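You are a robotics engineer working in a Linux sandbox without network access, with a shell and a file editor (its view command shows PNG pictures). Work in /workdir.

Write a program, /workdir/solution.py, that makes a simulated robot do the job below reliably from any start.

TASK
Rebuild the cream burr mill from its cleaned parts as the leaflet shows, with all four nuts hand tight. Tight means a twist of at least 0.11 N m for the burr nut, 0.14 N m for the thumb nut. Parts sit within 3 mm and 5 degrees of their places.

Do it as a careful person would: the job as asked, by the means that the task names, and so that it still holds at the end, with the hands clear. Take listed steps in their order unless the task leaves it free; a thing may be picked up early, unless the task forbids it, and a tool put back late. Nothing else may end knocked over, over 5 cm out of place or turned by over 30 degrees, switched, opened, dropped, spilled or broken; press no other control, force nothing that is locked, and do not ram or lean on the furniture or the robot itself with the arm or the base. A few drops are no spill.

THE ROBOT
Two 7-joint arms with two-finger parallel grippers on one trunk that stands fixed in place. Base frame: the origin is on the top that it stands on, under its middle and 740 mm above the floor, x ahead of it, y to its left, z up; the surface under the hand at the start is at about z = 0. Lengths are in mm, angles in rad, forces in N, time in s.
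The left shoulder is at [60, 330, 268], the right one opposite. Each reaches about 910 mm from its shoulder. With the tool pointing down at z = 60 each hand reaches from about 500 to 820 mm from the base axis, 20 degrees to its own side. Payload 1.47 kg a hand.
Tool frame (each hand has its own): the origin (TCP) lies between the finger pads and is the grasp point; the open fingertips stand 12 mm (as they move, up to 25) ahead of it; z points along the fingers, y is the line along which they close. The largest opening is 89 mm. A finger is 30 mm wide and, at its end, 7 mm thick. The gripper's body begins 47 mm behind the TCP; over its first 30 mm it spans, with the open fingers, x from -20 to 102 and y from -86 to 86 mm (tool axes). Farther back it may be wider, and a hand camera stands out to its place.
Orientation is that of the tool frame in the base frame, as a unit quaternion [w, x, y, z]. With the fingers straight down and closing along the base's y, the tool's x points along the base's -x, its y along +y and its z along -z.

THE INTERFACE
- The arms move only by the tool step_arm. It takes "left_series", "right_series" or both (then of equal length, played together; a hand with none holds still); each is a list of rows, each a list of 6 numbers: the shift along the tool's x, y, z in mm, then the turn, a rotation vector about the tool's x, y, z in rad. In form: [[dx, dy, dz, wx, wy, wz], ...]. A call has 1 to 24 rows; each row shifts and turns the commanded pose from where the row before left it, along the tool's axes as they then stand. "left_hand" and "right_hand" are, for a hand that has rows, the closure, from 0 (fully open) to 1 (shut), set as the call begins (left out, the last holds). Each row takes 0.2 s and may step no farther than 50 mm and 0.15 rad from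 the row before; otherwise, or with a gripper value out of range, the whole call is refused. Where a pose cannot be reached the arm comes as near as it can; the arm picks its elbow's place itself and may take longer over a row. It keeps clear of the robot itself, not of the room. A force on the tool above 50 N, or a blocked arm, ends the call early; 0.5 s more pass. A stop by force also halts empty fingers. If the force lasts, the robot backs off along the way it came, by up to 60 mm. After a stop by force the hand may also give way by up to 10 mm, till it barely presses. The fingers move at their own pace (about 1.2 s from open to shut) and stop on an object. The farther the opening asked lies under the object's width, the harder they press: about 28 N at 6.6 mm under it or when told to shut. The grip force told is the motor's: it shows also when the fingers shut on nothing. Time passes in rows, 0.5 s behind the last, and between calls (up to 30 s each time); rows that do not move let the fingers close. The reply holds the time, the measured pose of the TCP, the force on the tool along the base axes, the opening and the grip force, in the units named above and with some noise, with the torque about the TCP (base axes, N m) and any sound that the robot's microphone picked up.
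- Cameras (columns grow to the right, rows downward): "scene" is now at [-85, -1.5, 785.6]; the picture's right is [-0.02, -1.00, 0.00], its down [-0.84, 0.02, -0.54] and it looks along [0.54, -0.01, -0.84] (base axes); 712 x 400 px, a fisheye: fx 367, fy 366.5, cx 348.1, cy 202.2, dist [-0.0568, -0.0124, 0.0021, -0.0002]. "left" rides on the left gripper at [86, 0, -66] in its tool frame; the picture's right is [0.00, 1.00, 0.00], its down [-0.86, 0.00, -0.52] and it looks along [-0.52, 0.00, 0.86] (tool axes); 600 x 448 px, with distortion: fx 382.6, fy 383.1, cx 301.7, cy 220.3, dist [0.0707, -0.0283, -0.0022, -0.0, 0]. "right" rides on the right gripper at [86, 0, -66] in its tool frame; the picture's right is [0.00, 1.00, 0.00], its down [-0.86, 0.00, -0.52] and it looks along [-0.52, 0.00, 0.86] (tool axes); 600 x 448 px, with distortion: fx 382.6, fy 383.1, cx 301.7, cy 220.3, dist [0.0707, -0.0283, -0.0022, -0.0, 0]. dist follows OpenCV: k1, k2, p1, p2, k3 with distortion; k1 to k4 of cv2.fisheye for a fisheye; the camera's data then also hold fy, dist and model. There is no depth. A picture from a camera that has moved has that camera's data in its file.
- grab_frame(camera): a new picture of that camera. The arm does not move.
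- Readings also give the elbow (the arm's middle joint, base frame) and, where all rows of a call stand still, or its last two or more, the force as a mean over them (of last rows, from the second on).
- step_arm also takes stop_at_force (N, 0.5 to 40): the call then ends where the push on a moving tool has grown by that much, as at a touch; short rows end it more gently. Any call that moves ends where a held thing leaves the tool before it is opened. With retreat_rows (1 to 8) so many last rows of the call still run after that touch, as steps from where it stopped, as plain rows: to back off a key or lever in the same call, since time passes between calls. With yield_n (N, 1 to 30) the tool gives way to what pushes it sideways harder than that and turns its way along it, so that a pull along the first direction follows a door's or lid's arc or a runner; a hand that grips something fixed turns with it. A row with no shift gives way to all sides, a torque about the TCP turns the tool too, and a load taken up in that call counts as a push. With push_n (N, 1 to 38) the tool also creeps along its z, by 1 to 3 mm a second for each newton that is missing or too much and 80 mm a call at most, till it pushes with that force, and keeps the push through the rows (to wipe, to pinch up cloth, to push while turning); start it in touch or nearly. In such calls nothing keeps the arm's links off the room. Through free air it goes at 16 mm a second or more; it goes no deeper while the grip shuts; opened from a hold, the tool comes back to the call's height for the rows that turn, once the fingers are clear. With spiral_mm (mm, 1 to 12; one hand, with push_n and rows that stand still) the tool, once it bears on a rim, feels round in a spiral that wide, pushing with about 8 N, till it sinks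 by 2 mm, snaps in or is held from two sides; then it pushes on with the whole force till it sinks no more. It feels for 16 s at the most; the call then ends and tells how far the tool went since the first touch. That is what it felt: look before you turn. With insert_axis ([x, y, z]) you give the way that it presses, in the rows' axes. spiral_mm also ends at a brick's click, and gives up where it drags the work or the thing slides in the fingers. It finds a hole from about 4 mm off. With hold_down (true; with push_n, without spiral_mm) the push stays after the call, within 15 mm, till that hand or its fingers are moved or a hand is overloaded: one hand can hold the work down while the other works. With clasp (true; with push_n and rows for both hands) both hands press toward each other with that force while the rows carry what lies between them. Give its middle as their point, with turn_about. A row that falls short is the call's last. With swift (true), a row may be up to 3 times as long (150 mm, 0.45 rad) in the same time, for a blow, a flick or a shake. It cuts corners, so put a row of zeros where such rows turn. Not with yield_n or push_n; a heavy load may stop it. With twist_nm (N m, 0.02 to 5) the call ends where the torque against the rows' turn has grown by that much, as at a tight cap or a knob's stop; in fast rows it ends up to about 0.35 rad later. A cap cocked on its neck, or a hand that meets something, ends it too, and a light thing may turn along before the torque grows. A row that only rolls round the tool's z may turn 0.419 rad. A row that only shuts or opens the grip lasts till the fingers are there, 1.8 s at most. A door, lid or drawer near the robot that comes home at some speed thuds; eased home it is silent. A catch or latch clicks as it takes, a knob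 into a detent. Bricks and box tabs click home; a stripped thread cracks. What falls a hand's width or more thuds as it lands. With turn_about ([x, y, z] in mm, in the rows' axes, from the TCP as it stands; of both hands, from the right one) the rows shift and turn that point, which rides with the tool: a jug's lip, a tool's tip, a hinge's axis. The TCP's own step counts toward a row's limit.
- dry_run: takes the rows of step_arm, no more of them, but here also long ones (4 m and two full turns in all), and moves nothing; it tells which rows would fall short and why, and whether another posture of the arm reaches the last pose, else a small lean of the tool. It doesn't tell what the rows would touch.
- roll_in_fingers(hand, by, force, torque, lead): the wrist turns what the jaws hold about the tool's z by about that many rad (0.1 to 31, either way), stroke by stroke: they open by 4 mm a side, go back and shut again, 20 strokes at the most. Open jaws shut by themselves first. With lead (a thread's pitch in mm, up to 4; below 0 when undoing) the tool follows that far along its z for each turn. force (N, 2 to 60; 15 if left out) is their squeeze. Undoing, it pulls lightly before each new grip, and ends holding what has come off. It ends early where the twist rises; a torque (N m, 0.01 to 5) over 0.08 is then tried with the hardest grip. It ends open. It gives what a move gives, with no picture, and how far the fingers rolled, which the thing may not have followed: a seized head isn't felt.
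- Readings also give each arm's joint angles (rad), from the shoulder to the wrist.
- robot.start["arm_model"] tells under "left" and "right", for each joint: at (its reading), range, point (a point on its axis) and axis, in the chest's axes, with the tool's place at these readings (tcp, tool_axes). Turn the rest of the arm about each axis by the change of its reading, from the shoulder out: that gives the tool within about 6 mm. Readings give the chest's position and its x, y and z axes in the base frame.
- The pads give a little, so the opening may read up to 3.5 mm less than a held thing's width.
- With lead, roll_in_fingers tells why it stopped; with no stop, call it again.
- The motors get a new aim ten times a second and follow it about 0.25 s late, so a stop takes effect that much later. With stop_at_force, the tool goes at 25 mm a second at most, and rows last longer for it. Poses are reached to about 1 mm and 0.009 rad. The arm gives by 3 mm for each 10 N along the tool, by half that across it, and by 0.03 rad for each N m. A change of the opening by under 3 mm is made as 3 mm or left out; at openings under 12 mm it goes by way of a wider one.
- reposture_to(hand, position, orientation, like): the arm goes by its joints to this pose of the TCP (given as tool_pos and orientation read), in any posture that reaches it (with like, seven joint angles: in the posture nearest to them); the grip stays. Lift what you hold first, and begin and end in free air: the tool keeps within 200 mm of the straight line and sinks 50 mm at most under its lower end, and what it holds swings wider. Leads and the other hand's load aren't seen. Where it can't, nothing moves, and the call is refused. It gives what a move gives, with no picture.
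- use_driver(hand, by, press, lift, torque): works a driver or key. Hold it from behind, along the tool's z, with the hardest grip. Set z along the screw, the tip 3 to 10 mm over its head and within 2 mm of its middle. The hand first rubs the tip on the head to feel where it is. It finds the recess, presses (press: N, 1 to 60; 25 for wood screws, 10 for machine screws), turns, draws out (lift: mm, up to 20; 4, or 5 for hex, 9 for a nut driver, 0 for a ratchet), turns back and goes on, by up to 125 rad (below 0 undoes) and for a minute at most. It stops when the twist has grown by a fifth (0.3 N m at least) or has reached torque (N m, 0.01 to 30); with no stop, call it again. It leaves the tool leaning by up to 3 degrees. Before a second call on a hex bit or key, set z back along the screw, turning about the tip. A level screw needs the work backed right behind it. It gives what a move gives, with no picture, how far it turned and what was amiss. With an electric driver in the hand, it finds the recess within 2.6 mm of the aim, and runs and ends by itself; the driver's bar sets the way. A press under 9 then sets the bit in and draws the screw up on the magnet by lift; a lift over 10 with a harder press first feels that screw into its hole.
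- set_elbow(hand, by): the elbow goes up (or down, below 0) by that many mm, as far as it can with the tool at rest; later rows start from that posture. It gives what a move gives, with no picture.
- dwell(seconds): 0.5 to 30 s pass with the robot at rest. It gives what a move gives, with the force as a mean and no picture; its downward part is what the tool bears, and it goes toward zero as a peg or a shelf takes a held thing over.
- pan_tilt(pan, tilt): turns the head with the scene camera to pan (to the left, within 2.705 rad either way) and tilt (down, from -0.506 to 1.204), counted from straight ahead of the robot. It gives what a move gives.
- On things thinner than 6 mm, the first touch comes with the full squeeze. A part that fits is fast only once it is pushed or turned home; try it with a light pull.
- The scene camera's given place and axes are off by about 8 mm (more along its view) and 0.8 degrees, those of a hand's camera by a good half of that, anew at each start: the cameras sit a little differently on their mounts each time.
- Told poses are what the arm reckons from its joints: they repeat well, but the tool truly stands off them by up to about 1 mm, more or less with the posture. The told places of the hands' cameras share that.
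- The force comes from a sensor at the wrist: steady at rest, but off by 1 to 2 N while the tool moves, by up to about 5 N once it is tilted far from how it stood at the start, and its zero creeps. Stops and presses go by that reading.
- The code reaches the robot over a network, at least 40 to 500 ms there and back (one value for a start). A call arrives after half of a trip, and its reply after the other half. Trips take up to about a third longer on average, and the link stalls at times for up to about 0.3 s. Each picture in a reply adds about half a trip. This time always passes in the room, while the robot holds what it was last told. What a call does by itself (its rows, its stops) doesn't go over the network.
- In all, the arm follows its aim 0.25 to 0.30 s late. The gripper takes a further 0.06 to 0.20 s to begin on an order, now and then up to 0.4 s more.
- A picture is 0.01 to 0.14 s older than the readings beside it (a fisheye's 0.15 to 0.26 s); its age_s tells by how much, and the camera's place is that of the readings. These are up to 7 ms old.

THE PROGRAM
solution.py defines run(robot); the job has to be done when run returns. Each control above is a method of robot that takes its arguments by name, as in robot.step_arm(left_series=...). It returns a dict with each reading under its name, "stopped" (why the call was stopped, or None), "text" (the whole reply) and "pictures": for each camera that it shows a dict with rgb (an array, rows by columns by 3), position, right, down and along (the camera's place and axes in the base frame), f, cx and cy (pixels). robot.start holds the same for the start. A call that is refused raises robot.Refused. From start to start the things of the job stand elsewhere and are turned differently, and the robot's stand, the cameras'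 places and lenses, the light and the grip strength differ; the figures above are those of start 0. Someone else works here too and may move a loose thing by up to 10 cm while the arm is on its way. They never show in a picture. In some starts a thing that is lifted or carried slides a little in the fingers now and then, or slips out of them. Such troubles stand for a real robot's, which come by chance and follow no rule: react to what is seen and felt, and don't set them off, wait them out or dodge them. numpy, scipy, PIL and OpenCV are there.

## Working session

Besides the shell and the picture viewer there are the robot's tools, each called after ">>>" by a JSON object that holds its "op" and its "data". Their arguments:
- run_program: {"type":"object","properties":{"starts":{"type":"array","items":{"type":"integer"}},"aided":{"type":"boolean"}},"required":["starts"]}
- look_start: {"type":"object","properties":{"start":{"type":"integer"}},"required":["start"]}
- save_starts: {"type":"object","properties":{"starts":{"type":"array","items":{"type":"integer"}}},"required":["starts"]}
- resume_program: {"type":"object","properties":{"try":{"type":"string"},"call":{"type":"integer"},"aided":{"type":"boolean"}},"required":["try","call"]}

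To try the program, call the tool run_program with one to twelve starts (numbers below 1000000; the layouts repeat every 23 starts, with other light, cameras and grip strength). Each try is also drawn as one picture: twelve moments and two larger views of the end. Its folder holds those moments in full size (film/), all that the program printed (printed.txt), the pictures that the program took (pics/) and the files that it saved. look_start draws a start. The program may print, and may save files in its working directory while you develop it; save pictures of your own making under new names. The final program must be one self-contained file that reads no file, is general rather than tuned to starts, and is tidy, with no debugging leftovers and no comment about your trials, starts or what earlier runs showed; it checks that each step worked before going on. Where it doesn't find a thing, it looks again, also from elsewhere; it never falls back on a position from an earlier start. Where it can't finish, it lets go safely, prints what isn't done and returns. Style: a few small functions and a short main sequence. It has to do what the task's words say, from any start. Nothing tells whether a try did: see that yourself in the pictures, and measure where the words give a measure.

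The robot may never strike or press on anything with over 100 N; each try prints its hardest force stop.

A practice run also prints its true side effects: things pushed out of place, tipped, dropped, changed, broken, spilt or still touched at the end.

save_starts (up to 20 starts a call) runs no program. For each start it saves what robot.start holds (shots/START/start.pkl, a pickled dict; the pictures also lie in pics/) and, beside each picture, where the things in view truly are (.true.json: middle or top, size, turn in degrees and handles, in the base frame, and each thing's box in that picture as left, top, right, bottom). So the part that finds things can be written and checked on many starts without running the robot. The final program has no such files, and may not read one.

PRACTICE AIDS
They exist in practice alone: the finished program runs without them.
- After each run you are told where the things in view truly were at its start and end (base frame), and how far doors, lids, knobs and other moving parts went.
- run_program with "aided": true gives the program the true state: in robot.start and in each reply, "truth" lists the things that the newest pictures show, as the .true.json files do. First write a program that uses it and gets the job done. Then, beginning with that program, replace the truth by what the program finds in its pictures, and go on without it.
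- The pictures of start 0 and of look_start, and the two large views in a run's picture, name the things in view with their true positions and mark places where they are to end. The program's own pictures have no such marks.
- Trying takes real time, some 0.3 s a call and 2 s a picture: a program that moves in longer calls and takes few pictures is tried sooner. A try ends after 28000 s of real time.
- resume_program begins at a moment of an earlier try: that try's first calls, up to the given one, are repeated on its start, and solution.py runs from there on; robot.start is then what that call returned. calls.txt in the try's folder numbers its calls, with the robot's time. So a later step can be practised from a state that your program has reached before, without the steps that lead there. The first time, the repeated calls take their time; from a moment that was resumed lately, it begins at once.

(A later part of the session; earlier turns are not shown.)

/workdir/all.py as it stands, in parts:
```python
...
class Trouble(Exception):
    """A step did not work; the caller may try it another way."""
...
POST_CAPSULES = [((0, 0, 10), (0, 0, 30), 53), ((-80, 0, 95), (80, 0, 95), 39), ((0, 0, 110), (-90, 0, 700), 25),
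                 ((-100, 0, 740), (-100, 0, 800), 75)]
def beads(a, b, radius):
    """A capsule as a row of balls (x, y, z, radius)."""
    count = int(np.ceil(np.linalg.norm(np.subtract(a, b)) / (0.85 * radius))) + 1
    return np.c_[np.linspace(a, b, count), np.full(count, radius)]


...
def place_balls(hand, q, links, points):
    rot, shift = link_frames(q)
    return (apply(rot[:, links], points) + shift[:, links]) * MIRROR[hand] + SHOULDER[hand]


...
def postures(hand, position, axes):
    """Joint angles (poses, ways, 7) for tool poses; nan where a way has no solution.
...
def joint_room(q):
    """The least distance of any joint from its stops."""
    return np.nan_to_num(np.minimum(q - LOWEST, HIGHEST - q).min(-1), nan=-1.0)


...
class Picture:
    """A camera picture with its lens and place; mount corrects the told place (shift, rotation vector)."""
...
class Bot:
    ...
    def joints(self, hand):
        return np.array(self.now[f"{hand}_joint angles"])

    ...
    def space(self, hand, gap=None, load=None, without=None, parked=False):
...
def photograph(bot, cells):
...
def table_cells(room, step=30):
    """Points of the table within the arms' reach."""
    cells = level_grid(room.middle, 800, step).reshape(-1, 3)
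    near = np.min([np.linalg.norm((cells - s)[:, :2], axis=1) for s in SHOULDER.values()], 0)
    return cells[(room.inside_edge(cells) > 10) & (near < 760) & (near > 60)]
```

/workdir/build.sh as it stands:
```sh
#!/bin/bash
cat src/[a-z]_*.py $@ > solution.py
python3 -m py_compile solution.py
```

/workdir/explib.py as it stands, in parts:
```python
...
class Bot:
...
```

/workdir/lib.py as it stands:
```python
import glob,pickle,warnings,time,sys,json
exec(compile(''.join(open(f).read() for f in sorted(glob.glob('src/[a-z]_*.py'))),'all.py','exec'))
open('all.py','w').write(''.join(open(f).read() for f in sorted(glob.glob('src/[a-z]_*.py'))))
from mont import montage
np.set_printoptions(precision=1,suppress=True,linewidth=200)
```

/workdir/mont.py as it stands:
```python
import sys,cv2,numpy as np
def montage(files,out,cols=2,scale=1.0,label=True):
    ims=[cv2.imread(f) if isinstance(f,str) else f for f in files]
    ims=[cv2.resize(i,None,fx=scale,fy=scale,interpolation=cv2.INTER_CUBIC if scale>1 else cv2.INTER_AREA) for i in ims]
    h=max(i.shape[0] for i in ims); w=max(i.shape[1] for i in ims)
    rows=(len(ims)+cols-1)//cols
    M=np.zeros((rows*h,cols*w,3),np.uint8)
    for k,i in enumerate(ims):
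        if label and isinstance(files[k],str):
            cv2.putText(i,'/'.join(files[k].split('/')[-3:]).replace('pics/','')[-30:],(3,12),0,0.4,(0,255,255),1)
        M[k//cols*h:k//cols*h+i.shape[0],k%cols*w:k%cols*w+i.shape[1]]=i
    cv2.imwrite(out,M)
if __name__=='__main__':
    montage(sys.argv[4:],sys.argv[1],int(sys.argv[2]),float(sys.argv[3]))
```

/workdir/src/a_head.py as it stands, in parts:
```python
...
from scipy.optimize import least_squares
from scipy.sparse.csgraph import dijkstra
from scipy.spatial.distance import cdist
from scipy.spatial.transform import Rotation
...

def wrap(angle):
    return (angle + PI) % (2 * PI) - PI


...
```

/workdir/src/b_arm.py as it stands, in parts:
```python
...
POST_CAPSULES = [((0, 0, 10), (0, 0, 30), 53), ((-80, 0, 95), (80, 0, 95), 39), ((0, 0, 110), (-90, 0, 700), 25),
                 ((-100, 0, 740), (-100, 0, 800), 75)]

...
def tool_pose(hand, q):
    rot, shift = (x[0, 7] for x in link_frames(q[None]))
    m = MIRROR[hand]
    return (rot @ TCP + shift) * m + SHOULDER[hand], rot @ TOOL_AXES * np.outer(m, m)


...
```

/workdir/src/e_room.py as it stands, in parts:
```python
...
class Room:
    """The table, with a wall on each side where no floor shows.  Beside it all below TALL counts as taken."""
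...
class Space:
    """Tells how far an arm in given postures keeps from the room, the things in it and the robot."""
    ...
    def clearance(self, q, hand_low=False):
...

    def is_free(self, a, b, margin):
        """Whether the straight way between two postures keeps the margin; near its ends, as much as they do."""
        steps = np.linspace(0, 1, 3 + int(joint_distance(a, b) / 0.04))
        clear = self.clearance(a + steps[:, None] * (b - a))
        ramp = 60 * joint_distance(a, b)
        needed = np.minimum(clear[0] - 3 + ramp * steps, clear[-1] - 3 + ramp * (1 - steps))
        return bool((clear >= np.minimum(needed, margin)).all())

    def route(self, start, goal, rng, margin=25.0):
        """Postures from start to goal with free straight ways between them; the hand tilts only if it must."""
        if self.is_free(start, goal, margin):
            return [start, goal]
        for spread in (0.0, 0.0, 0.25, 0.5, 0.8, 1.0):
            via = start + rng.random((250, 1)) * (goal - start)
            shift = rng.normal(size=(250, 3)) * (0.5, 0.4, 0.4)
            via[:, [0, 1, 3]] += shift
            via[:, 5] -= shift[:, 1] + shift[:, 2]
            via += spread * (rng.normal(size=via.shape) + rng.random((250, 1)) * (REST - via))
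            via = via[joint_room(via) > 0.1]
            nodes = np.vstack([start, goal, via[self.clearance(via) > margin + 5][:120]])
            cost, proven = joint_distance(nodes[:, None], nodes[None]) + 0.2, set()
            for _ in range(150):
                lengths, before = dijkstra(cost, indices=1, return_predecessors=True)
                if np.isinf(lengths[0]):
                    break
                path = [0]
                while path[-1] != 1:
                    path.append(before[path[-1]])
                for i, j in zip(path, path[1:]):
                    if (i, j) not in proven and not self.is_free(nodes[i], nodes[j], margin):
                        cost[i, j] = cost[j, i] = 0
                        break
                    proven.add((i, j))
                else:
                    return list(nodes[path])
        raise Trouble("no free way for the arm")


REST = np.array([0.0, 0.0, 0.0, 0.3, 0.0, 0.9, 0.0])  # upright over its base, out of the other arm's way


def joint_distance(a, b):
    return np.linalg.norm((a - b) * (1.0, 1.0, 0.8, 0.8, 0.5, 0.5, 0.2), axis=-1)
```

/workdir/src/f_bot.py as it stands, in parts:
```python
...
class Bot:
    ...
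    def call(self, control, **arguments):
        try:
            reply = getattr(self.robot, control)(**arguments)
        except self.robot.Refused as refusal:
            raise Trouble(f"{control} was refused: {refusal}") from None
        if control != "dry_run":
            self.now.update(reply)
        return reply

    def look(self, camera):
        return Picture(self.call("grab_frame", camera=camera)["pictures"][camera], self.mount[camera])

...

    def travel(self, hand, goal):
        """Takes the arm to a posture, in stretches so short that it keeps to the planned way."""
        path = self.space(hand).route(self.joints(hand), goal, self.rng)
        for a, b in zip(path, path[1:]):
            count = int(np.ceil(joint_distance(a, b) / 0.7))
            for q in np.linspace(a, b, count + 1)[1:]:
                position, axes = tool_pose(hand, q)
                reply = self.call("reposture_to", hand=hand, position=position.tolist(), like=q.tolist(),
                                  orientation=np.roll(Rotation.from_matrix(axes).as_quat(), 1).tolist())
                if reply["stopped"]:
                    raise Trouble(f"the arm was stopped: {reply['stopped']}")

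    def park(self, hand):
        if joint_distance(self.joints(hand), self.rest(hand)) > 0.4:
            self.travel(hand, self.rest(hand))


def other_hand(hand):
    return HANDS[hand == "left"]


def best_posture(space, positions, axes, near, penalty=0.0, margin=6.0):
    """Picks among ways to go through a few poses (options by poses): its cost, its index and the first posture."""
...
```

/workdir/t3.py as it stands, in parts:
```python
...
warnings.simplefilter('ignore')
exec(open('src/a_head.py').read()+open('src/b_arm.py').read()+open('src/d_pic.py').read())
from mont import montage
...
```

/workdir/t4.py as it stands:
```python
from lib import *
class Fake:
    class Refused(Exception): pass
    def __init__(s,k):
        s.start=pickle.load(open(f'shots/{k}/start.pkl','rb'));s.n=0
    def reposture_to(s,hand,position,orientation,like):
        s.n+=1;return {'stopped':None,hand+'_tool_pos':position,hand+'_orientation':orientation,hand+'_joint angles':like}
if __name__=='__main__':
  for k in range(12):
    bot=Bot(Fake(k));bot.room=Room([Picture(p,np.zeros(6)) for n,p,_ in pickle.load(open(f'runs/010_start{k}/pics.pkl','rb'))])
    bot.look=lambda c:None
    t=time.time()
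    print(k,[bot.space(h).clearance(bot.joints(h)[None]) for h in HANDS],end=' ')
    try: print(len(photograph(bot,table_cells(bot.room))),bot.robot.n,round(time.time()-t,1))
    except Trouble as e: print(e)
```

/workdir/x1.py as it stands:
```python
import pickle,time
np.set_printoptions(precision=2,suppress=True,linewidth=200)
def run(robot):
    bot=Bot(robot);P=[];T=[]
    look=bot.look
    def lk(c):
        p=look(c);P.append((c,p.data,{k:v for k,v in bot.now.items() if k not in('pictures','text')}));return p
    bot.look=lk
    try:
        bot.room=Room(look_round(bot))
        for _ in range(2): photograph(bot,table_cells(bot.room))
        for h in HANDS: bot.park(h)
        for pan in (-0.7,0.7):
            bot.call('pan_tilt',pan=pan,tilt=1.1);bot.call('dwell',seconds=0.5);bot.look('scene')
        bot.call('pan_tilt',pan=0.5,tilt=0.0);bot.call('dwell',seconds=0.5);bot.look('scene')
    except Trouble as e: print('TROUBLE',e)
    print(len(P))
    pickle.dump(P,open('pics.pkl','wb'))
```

```bash
cd /workdir; cat > t5.py <<'EOF'
from t4 import *
np.set_printoptions(precision=2)
orig=Space.route
def rt(s,a,b,rng,margin=25.):
    t=time.time()
    try: p=orig(s,a,b,rng,margin)
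    except Trouble: p=[]
    if len(p)!=2: print(' ',s.hand,a,b,s.clearance(np.array([a,b])),len(p),round(time.time()-t,1),s.clearance(np.linspace(a,b,8)))
    if not p: raise Trouble('x')
    return p
Space.route=rt
for k in (0,1,4,5):
    print(k)
    bot=Bot(Fake(k));bot.room=Room([Picture(p,np.zeros(6)) for n,p,_ in pickle.load(open(f'runs/010_start{k}/pics.pkl','rb'))])
    bot.look=lambda c:None
    try: photograph(bot,table_cells(bot.room))
    except Trouble as e: print(e)
EOF
python3 t5.py
```

```text
0
  left [ 0.72  0.14  0.18  1.66 -0.03  1.35 -2.23] [ 0.94 -0.12  0.    2.1   0.    0.62  0.  ] [22.64 43.09] 3 0.1 [22.64 19.2  16.7  15.51 16.73 21.48 30.3  43.09]
  left [ 1.34 -0.48  0.    2.42 -0.    0.66  0.  ] [ 2.43 -0.49  0.    2.43  0.    0.66 -0.  ] [43.09 43.09] 0 3.2 [ 43.09  43.1   19.3  -28.99 -50.23   1.81  35.47  43.09]
x
1
  left [ 1.31  0.39  0.    1.45 -0.    0.76  0.  ] [ 1.51 -0.52  0.    2.45 -0.    0.67  0.  ] [35.   43.17] 3 0.0 [35.   13.74  9.99 10.55 12.77 28.47 54.86 43.17]
  right [ 1.45 -0.34  0.    2.31  0.    0.63 -0.  ] [ 2.32 -0.45  0.    2.4  -0.    0.65  0.  ] [43.17 36.76] 4 3.5 [ 43.17  43.38  13.46 -30.03 -57.04 -16.33  14.38  36.76]
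4
  left [ 0.72  0.04  0.12  1.8  -0.01  1.3  -2.3 ] [ 1.12  0.64 -0.    1.07  0.    0.89  0.  ] [11.02 43.17] 3 0.0 [11.02 14.29 16.83 18.8  21.68 26.41 33.54 43.17]
  left [ 1.31  0.39  0.    1.45 -0.    0.76  0.  ] [ 1.51 -0.52  0.    2.45 -0.    0.67  0.  ] [33.91 43.17] 3 0.1 [33.91 12.42 11.74 17.64 25.76 36.12 58.09 43.17]
  right [ 1.45 -0.34  0.    2.31  0.    0.63 -0.  ] [ 2.32 -0.45  0.    2.4  -0.    0.65  0.  ] [43.17 36.76] 4 2.7 [ 43.17  43.38  13.46 -30.03 -57.04 -16.33  14.38  36.76]
5
  left [ 1.51 -0.52  0.    2.45 -0.    0.67  0.  ] [ 2.43 -0.49  0.    2.43  0.    0.66 -0.  ] [43.13 43.13] 5 2.4 [ 43.13  19.09 -20.08 -57.99 -25.78  17.22  40.12  43.13]
  left [ 2.88 -1.3   0.    2.79  0.    1.11 -0.  ] [0.35 0.   0.   0.3  0.   0.9  0.  ] [ 25.58 162.12] 3 0.3 [ 25.58  62.66 -29.97 -48.43  57.67 115.81 149.46 162.12]
```

```bash
cd /workdir; python3 - <<'EOF'
s=open('src/e_room.py').read()
i=s.index('    def is_free');j=s.index('REST = ')
s=s[:i]+'''    def is_free(self, a, b, margin):
        """Whether the straight way between two postures keeps the margin; near its ends, as much as they do."""
        length = joint_distance(a, b)
        for count in (7, 3 + int(length / 0.04)):
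            steps = np.linspace(0, 1, count)
            clear = self.clearance(a + steps[:, None] * (b - a))
            needed = np.minimum(clear[0] + 60 * length * steps, clear[-1] + 60 * length * (1 - steps)) - 3
            if (clear < np.minimum(needed, margin)).any():
                return False
        return True

    def detours(self, start, goal, rng, tilt, margin):
        """Free postures to go by, the nearest first; without tilt the hand points as it does at the ends."""
        via = start + rng.random((600, 1)) * (goal - start)
        via[::3, 0], via[1::3, 0] = start[0], goal[0]
        shift = rng.normal(size=(600, 3)) * rng.uniform(0.1, 1.0, (600, 1)) * (0.4, 1.0, 1.0)
        via[:, [0, 1, 3]] += shift
        via[:, 5] -= shift[:, 1] + shift[:, 2]
        via += tilt * (0.6 * rng.normal(size=via.shape) + rng.random((600, 1)) * (REST - via) * (0, 1, 1, 1, 1, 1, 0))
        via = via[joint_room(via) > 0.1]
        via = rng.permutation(via[self.clearance(via) > margin + 5])[:120]
        return via[np.argsort(joint_distance(start, via) + joint_distance(via, goal))]

    def route(self, start, goal, rng, margin=25.0):
        """Postures from start to goal with free straight ways between them."""
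        if self.is_free(start, goal, margin):
            return [start, goal]
        trees = [[start]], [[goal]]
        for tilt in (0.0, 0.0, 0.3, 0.6, 1.0, 1.0, 1.0):
            for q in self.detours(start, goal, rng, tilt, margin):
                ways = []
                for tree in trees:
                    tried = tree[:1] + sorted(tree[1:], key=lambda way: joint_distance(way[-1], q))[:2]
                    ways.append(next((way for way in tried if self.is_free(way[-1], q, margin)), None))
                    if ways[-1]:
                        tree.append(ways[-1] + [q])
                if all(ways):
                    return self.shortened(ways[0] + [q] + ways[1][::-1], margin)
        raise Trouble("no free way for the arm")

    def shortened(self, path, margin):
        if len(path) < 3:
            return path
        far = next(k for k in range(len(path) - 1, 0, -1) if k == 1 or self.is_free(path[0], path[k], margin))
        return path[:1] + self.shortened(path[far:], margin)


'''+s[j:]
open('src/e_room.py','w').write(s)
s=open('src/a_head.py').read().replace('from scipy.sparse.csgraph import dijkstra\n','')
open('src/a_head.py','w').write(s)
EOF
python3 t5.py | cut -c1-130; python3 t4.py
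```

```text
0
  left [ 0.72  0.14  0.18  1.66 -0.03  1.35 -2.23] [ 0.94 -0.12  0.    2.1   0.    0.62  0.  ] [22.64 43.09] 3 0.1 [22.64 19.2  16
  left [ 1.34 -0.48  0.    2.42 -0.    0.66  0.  ] [ 2.43 -0.49  0.    2.43  0.    0.66 -0.  ] [43.09 43.09] 5 0.6 [ 43.09  43.1  
  left [ 2.43 -0.49  0.    2.43  0.    0.66 -0.  ] [1.08 0.   0.   0.3  0.   0.9  0.  ] [ 43.09 146.26] 4 0.4 [ 43.09  10.89 -87.0
  right [ 0.32  0.08  0.    1.87 -0.    0.65  0.  ] [ 1.26  0.3   0.    1.58  0.    0.72 -0.  ] [43.09 43.09] 3 0.1 [43.09 43.96 4
  right [ 1.61 -0.36  0.    2.32  0.    0.63  0.  ] [ 2.47 -1.15  0.    2.76  0.    1.   -0.  ] [42.87 43.09] 5 0.4 [ 42.87  -0.44
1
  left [ 1.31  0.39  0.    1.45 -0.    0.76  0.  ] [ 1.51 -0.52  0.    2.45 -0.    0.67  0.  ] [35.   43.17] 3 0.1 [35.   13.74  9
  right [ 1.45 -0.34  0.    2.31  0.    0.63 -0.  ] [ 2.32 -0.45  0.    2.4  -0.    0.65  0.  ] [43.17 36.76] 6 0.5 [ 43.17  43.38
4
  left [ 0.72  0.04  0.12  1.8  -0.01  1.3  -2.3 ] [ 1.12  0.64 -0.    1.07  0.    0.89  0.  ] [11.02 43.17] 3 0.1 [11.02 14.29 16
  left [ 1.31  0.39  0.    1.45 -0.    0.76  0.  ] [ 1.51 -0.52  0.    2.45 -0.    0.67  0.  ] [33.91 43.17] 3 0.1 [33.91 12.42 11
  right [ 1.45 -0.34  0.    2.31  0.    0.63 -0.  ] [ 2.32 -0.45  0.    2.4  -0.    0.65  0.  ] [43.17 36.76] 6 0.4 [ 43.17  43.38
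5
  left [ 1.51 -0.52  0.    2.45 -0.    0.67  0.  ] [ 2.43 -0.49  0.    2.43  0.    0.66 -0.  ] [43.13 43.13] 5 0.6 [ 43.13  19.09 
  left [ 2.88 -1.3   0.    2.79  0.    1.11 -0.  ] [0.35 0.   0.   0.3  0.   0.9  0.  ] [ 25.58 162.12] 3 0.2 [ 25.58  62.66 -29.9
0 [array([22.6]), array([74.8])] 12 40 1.6
1 [array([103.2]), array([71.])] 10 33 0.7
2 [array([47.4]), array([33.4])] 12 35 0.2
3 [array([23.6]), array([18.6])] 12 33 0.2
4 [array([11.]), array([71.1])] 13 33 0.7
5 [array([93.8]), array([40.9])] 11 31 0.9
6 [array([68.4]), array([99.5])] 13 33 0.2
7 [array([19.8]), array([11.1])] 12 35 0.3
8 [array([118.8]), array([12.])] 12 33 0.9
9 [array([51.9]), array([22.6])] 11 33 0.7
10 [array([69.9]), array([96.3])] 12 28 0.2
11 [array([16.7]), array([62.4])] 14 38 0.8
```

```bash
cd /workdir; ./build.sh x1.py
```

```text
(no output)
```

>>> {"op": "run_program", "data": {"starts": [0,5], "aided": true}}

```text
start 0: the program ran to its end; ended at 45 s after 36 calls; force stops 0; side effects: none; picture: runs/011_start0/film.png
truly, at the start (base frame, mm): burr mill middle [274.0, -129.0, 86.0], turned 32.0 degrees; dosing cup middle [151.0, 116.0, 26.0], turned 50.0 degrees; chute middle [102.0, 173.0, 17.0], turned 73.0 degrees; sweeper wheel middle [121.0, -246.0, 7.0], turned 1.0 degrees; cone burr middle [-52.0, -149.0, 10.0], turned 176.0 degrees; burr carrier middle [322.0, -512.0, 8.0], turned 143.0 degrees; ring burr middle [604.0, -549.0, 11.0], turned -174.0 degrees; spacer middle [416.0, -205.0, 8.0], turned -141.0 degrees; spacer middle [552.0, -478.0, 8.0], turned 43.0 degrees; spacer middle [407.0, -383.0, 8.0], turned 30.0 degrees; bean tube middle [55.0, -103.0, 35.0], turned 34.0 degrees; bean tube stopper middle [108.0,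 36.0, 15.0], turned -155.0 degrees; burr nut middle [33.0, 92.0, 9.0], turned 97.0 degrees; thumb nut middle [258.0, -344.0, 13.0], turned 124.0 degrees; thumb nut middle [448.0, -296.0, 13.0], turned 81.0 degrees; thumb nut middle [402.0, -28.0, 13.0], turned -152.0 degrees
truly, at the end (base frame, mm): burr mill middle [274.0, -129.0, 86.0], turned 32.0 degrees; dosing cup middle [151.0, 116.0, 26.0], turned 50.0 degrees; chute middle [102.0, 173.0, 17.0], turned 73.0 degrees; cone burr middle [-52.0, -149.0, 10.0], turned 176.0 degrees; bean tube middle [55.0, -103.0, 35.0], turned 34.0 degrees; bean tube stopper middle [108.0, 36.0, 15.0], turned -155.0 degrees; burr nut middle [33.0, 92.0, 9.0], turned 97.0 degrees
TROUBLE reposture_to was refused: it found no way there; nothing moved
8

start 5: the program ran to its end; ended at 179 s after 131 calls; force stops 0; side effects: none; picture: runs/011_start5/film.png
truly, at the start (base frame, mm): burr mill middle [216.0, 250.0, 86.0], turned -142.0 degrees; dosing cup middle [121.0, 89.0, 26.0], turned 56.0 degrees; chute middle [237.0, 44.0, 17.0], turned -88.0 degrees; sweeper wheel middle [355.0, 157.0, 7.0], turned 8.0 degrees; cone burr middle [-131.0, 2.0, 10.0], turned -132.0 degrees; burr carrier middle [370.0, 479.0, 8.0], turned -67.0 degrees; ring burr middle [444.0, 392.0, 11.0], turned -179.0 degrees; spacer middle [398.0, 330.0, 8.0], turned 139.0 degrees; spacer middle [666.0, 410.0, 8.0], turned -33.0 degrees; spacer middle [601.0, 567.0, 8.0], turned -113.0 degrees; bean tube middle [-44.0, 241.0, 35.0], turned -9.0 degrees; bean tube stopper middle [122.0, -178.0, 15.0], turned 67.0 degrees; burr nut middle [44.0, 97.0, 9.0], turned 38.0 degrees; thumb nut middle [575.0, 425.0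, 13.0], turned 81.0 degrees; thumb nut middle [551.0, 375.0, 13.0], turned -158.0 degrees; thumb nut middle [274.0, 365.0, 13.0], turned 72.0 degrees
truly, at the end (base frame, mm): burr mill middle [216.0, 250.0, 86.0], turned -142.0 degrees; sweeper wheel middle [355.0, 157.0, 7.0], turned 8.0 degrees; cone burr middle [-131.0, 2.0, 10.0], turned -132.0 degrees; burr carrier middle [370.0, 479.0, 8.0], turned -67.0 degrees; ring burr middle [444.0, 392.0, 11.0], turned -179.0 degrees; spacer middle [398.0, 330.0, 8.0], turned 139.0 degrees; bean tube middle [-44.0, 241.0, 35.0], turned -9.0 degrees; thumb nut middle [575.0, 425.0, 13.0], turned 81.0 degrees; thumb nut middle [551.0, 375.0, 13.0], turned -158.0 degrees; thumb nut middle [274.0, 365.0, 13.0], turned 72.0 degrees
31
```

```bash
cd /workdir; tail -7 runs/011_start0/calls.txt | cut -c1-330; python3 - <<'EOF'
from lib import *
P=pickle.load(open('runs/011_start5/pics.pkl','rb'))
print([c for c,_,_ in P])
montage([p['rgb'][...,::-1].copy() for c,p,_ in P if c!='scene'][:6],'v/a.png',3,1.0)
montage([p['rgb'][...,::-1].copy() for c,p,_ in P[-3:]],'v/b.png',2,1.0)
EOF
```

```text
29 36.9 s reposture_to
30 38.5 s reposture_to
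31 39.9 s reposture_to
32 41.6 s reposture_to
33 41.6 s grab_frame
34 43.2 s reposture_to
35 44.8 s reposture_to
['scene', 'scene', 'scene', 'scene', 'scene', 'left', 'left', 'left', 'left', 'left', 'left', 'left', 'left', 'left', 'right', 'right', 'left', 'left', 'left', 'left', 'left', 'left', 'left', 'left', 'right', 'right', 'right', 'right', 'scene', 'scene', 'scene']
```

View /workdir/v/a.png

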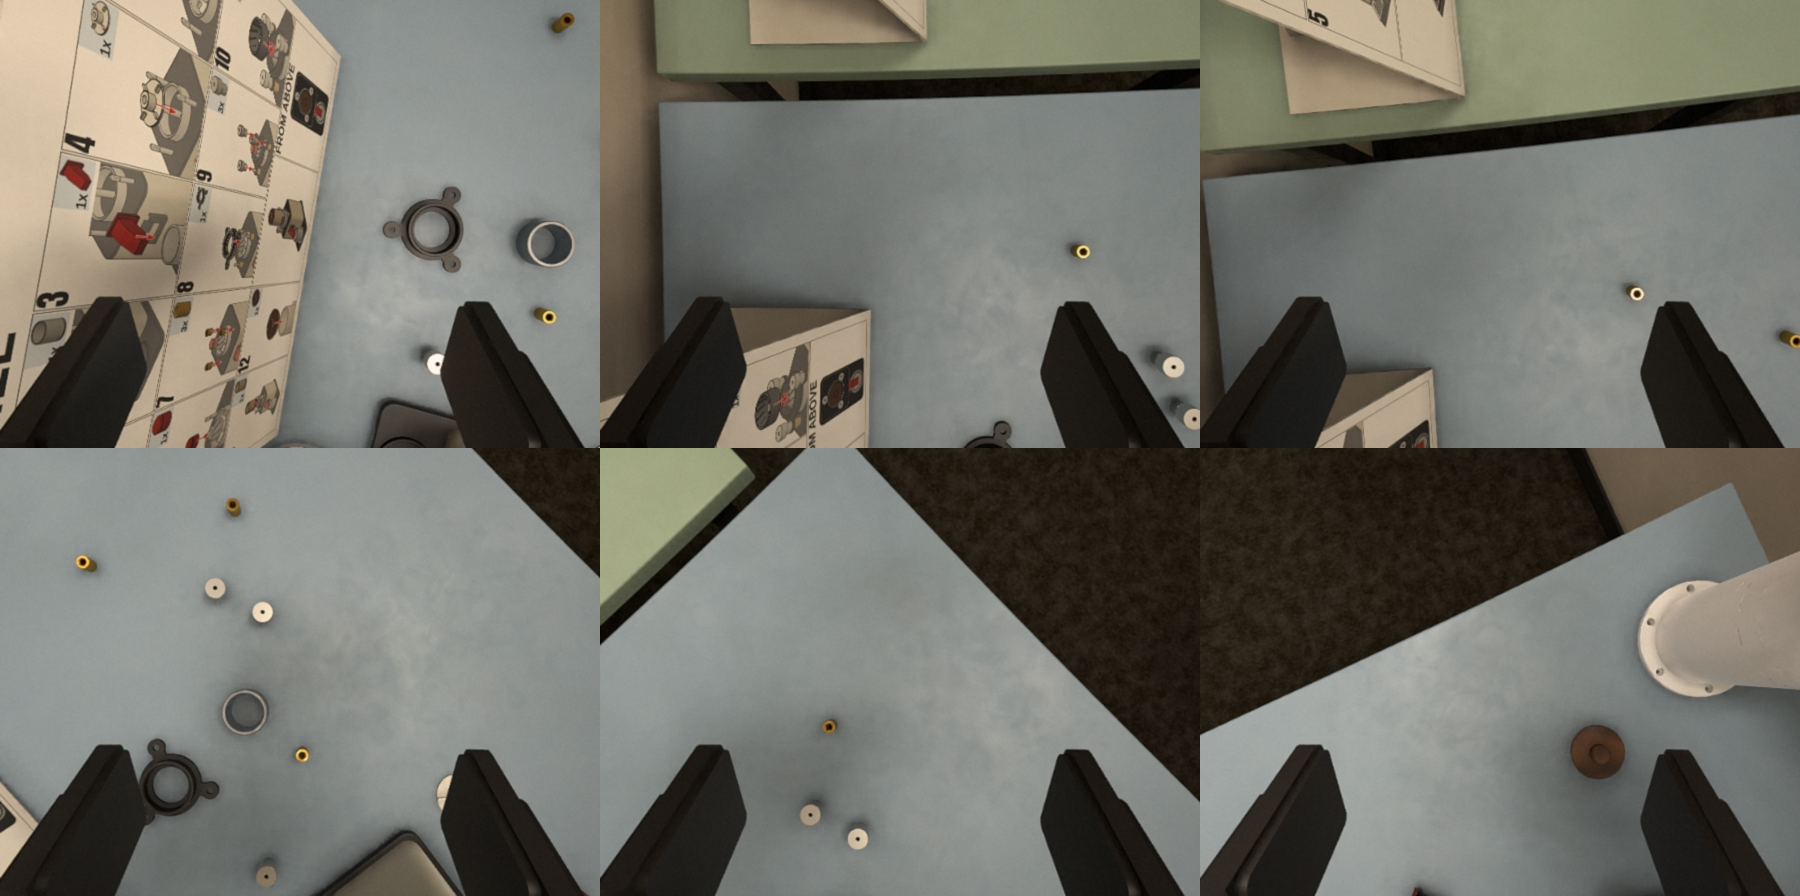

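View /workdir/v/b.png

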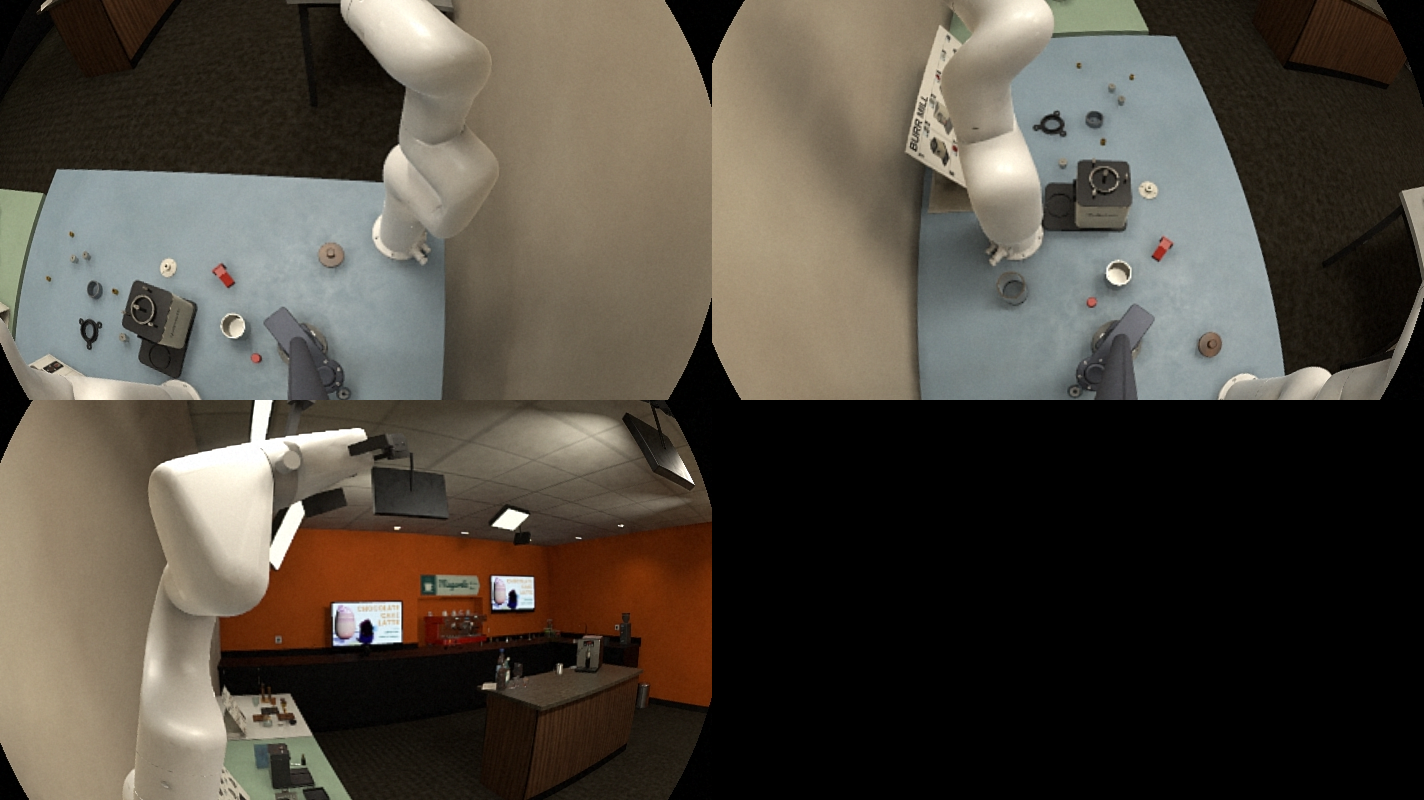

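```bash
cd /workdir
cat > t5.py <<'EOF'
from t4 import *
np.set_printoptions(precision=2)
P=pickle.load(open('runs/011_start0/pics.pkl','rb'))
bot=Bot(Fake(0));bot.room=Room([Picture(p,np.zeros(6)) for n,p,_ in P[:5]])
bot.look=lambda c:print('look',bot.joints(c))
rp=bot.robot.reposture_to
def f(**k):
    q=np.array(k['like']);sp=bot.space(k['hand'])
    b=place_balls(k['hand'],q[None],*sp.shape[:2])[0];post=np.vstack([beads(*c) for c in POST_CAPSULES])
    d=cdist(b,post[:,:3])-post[:,3]-sp.shape[2][:,None];i,j=np.unravel_index(d.argmin(),d.shape)
    if bot.robot.n<18: print(bot.robot.n,np.array(k['position']),q,sp.clearance(q[None]),d.min().round(),b[i],post[j])
    return rp(**k)
bot.robot.reposture_to=f
photograph(bot,table_cells(bot.room))
for c,p,n in P[5:]: print(n[c+'_joint angles'])
EOF
python3 t5.py | head -32; grep -c repos runs/011_start0/calls.txt
```

```text
0 [ 515.4  -344.73  548.98] [-0.57 -0.34  0.4   1.61  0.17  1.35  1.99] [161.82] 193.0 [  66.48 -243.81  382.84] [-40.34   0.   374.48  25.  ]
1 [ 522.9  -247.22  755.02] [-0.19 -0.23  0.26  1.17  0.11  1.2   1.33] [157.15] 192.0 [  47.11 -250.12  386.8 ] [-40.34   0.   374.48  25.  ]
2 [ 441.05 -181.69  939.1 ] [ 0.19 -0.11  0.13  0.74  0.06  1.05  0.66] [163.38] 191.0 [  46.45 -255.21  260.05] [-21.72   0.   252.41  25.  ]
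3 [ 297.14 -177.08 1071.37] [0.57 0.   0.   0.3  0.   0.9  0.  ] [172.] 196.0 [  18.81 -266.13  260.  ] [-21.72   0.   252.41  25.  ]
4 [ 352.04 -142.46  336.32] [ 0.88  0.18  0.15  1.54 -0.02  1.32 -1.79] [48.89] 198.0 [ 15.15 264.88 388.03] [-40.34   0.   374.48  25.  ]
5 [ 240.8  -350.22  329.06] [ 1.31  0.39  0.    1.45 -0.    0.76  0.  ] [34.9] 139.0 [138.02  36.49 559.11] [-65.17   0.   537.24  25.  ]
look [ 1.31  0.39  0.    1.45 -0.    0.76  0.  ]
6 [ 232.21 -288.17  353.58] [ 1.3   0.16  0.    1.7  -0.    0.74  0.  ] [44.32] 143.0 [138.81  47.11 571.77] [-65.17   0.   537.24  25.  ]
7 [ 150.53 -203.31  358.49] [ 1.4  -0.18  0.    2.07 -0.    0.71  0.  ] [31.64] 112.0 [113.33 -14.02 530.95] [-58.97   0.   496.55  25.  ]
8 [  88.4  -108.97  329.06] [ 1.51 -0.52  0.    2.45 -0.    0.67  0.  ] [43.09] 56.0 [ 18.2  -82.45 380.43] [-40.34   0.   374.48  25.  ]
look [ 1.51 -0.52  0.    2.45 -0.    0.67  0.  ]
9 [  81.69 -107.58  496.69] [ 1.52 -0.47  0.    1.93  0.    1.14 -0.  ] [62.78] 63.0 [ 75.23  22.62 712.7 ] [-100.    0.  740.   75.]
10 [ 57.9   38.84 594.76] [ 1.58 -0.72  0.    1.75  0.    1.57 -0.  ] [39.31] 51.0 [ -1.32  57.35 624.72] [-77.59   0.   618.62  25.  ]
11 [ 50.   162.45 684.98] [ 1.63 -0.69  0.    1.26  0.    2.02 -0.  ] [49.44] 93.0 [ 47.57 121.65 797.25] [-100.    0.  800.   75.]
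12 [-84.54 174.24 666.76] [ 2.32 -0.68  0.    1.39  0.    1.89 -0.  ] [48.32] 48.0 [-112.34  144.28  779.02] [-100.    0.  800.   75.]
13 [-214.18  155.61  591.7 ] [ 2.58 -0.64  0.    1.72  0.    1.52 -0.  ] [63.62] 64.0 [-151.33  114.57  643.06] [-100.    0.  740.   75.]
14 [-274.23   81.57  470.03] [ 2.5  -0.57  0.    2.08  0.    1.09 -0.  ] [66.05] 66.0 [-169.6   159.34  686.04] [-100.    0.  740.   75.]
15 [-279.12   37.4   329.06] [ 2.43 -0.49  0.    2.43  0.    0.66 -0.  ] [43.09] 65.0 [-100.55  118.83  499.48] [-58.97   0.   496.55  25.  ]
look [ 2.43 -0.49  0.    2.43  0.    0.66 -0.  ]
16 [-342.41   29.71  510.49] [ 2.5  -0.4   0.    1.98  0.    0.8  -0.  ] [50.71] 51.0 [-131.59  118.4   634.5 ] [-100.    0.  740.   75.]
17 [-361.38   59.74  686.19] [ 2.57 -0.32  0.    1.53  0.    0.93 -0.  ] [32.14] 38.0 [-125.9   145.43  757.35] [-100.    0.  740.   75.]
look [-0.47 -0.08  0.    2.05 -0.    0.62  0.  ]
look [-0.36 -1.19  0.    2.77 -0.    1.02  0.  ]
look [-0.18  0.   -0.    1.96 -0.    0.63  0.  ]
look [ 0.32 -0.83  0.    2.64  0.    0.8   0.  ]
look [0.59 0.07 0.   1.88 0.   0.65 0.  ]
look [ 1.26  0.3   0.    1.58  0.    0.72 -0.  ]
look [ 1.61 -0.36  0.    2.32  0.    0.63  0.  ]
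[1.314, 0.394, -0.003, 1.447, -0.003, 0.757, 0.005]
[1.532, -0.524, -0.021, 2.45, -0.028, 0.67, 0.026]
[2.375, -0.492, 0.049, 2.428, 0.038, 0.663, -0.026]
17
```

```bash
cd /workdir; python3 - <<'EOF'
s=open('src/b_arm.py').read()
s=s.replace("((-100, 0, 740), (-100, 0, 800), 75)]","((-100, 0, 740), (-100, 0, 800), 110)]")
open('src/b_arm.py','w').write(s)
s=open('src/f_bot.py').read()
i=s.index('    def travel');j=s.index('    def park')
s=s[:i]+'''    def travel(self, hand, goal):
        """Takes the arm to a posture; where the robot finds the way too near to itself, by a wider one."""
        space = self.space(hand)
        for wider in (10, 20, 20):
            space.robot_balls[:, 3] += wider
            try:
                return self.follow(hand, space.route(self.joints(hand), goal, self.rng))
            except Refusal:
                continue
        raise Trouble("the robot takes no way there")

    def follow(self, hand, path):
        """Goes along a path in stretches so short that the arm keeps to it."""
        for a, b in zip(path, path[1:]):
            for q in np.linspace(a, b, int(joint_distance(a, b) / 0.7) + 2)[1:]:
                position, axes = tool_pose(hand, q)
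                reply = self.call("reposture_to", hand=hand, position=position.tolist(), like=q.tolist(),
                                  orientation=np.roll(Rotation.from_matrix(axes).as_quat(), 1).tolist())
                if reply["stopped"]:
                    raise Trouble(f"the arm was stopped: {reply['stopped']}")

'''+s[j:]
s=s.replace('raise Trouble(f"{control} was refused','raise Refusal(f"{control} was refused')
open('src/f_bot.py','w').write(s)
s=open('src/a_head.py').read()
s=s.replace('''def wrap(''','''class Refusal(Trouble):
    """The robot did not take a call."""


def wrap(''')
open('src/a_head.py','w').write(s)
s=open('x1.py').read()
s=s.replace("        bot.call('pan_tilt',pan=0.5,tilt=0.0);bot.call('dwell',seconds=0.5);bot.look('scene')\n","")
s=s.replace("    bot.look=lk\n","""    bot.look=lk
    call=bot.call
    def cl(c,**a):
        try: r=call(c,**a)
        except Refusal as e: print('REF',a['hand'],np.array(a['like']));raise
        if c=='reposture_to':
            d=np.abs(bot.joints(a['hand'])-a['like']).max()
            if d>0.25: print('DQ',np.array(a['like']),bot.joints(a['hand']))
        return r
    bot.call=cl
""")
open('x1.py','w').write(s)
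EOF
python3 t4.py && ./build.sh x1.py
```

```text
0 [array([22.6]), array([74.8])] 12 45 5.8
1 [array([103.2]), array([71.])] 10 36 0.7
2 [array([47.4]), array([33.4])] 12 36 0.2
3 [array([23.6]), array([18.6])] 12 33 0.3
4 [array([11.]), array([71.1])] 13 35 0.8
5 [array([93.8]), array([40.9])] 11 35 1.0
6 [array([68.4]), array([99.5])] 13 33 0.3
7 [array([19.8]), array([11.1])] 12 35 0.4
8 [array([118.8]), array([12.])] 12 37 1.0
9 [array([51.9]), array([22.6])] 11 37 0.9
10 [array([69.9]), array([96.3])] 12 29 0.3
11 [array([16.7]), array([62.4])] 14 41 1.1
```

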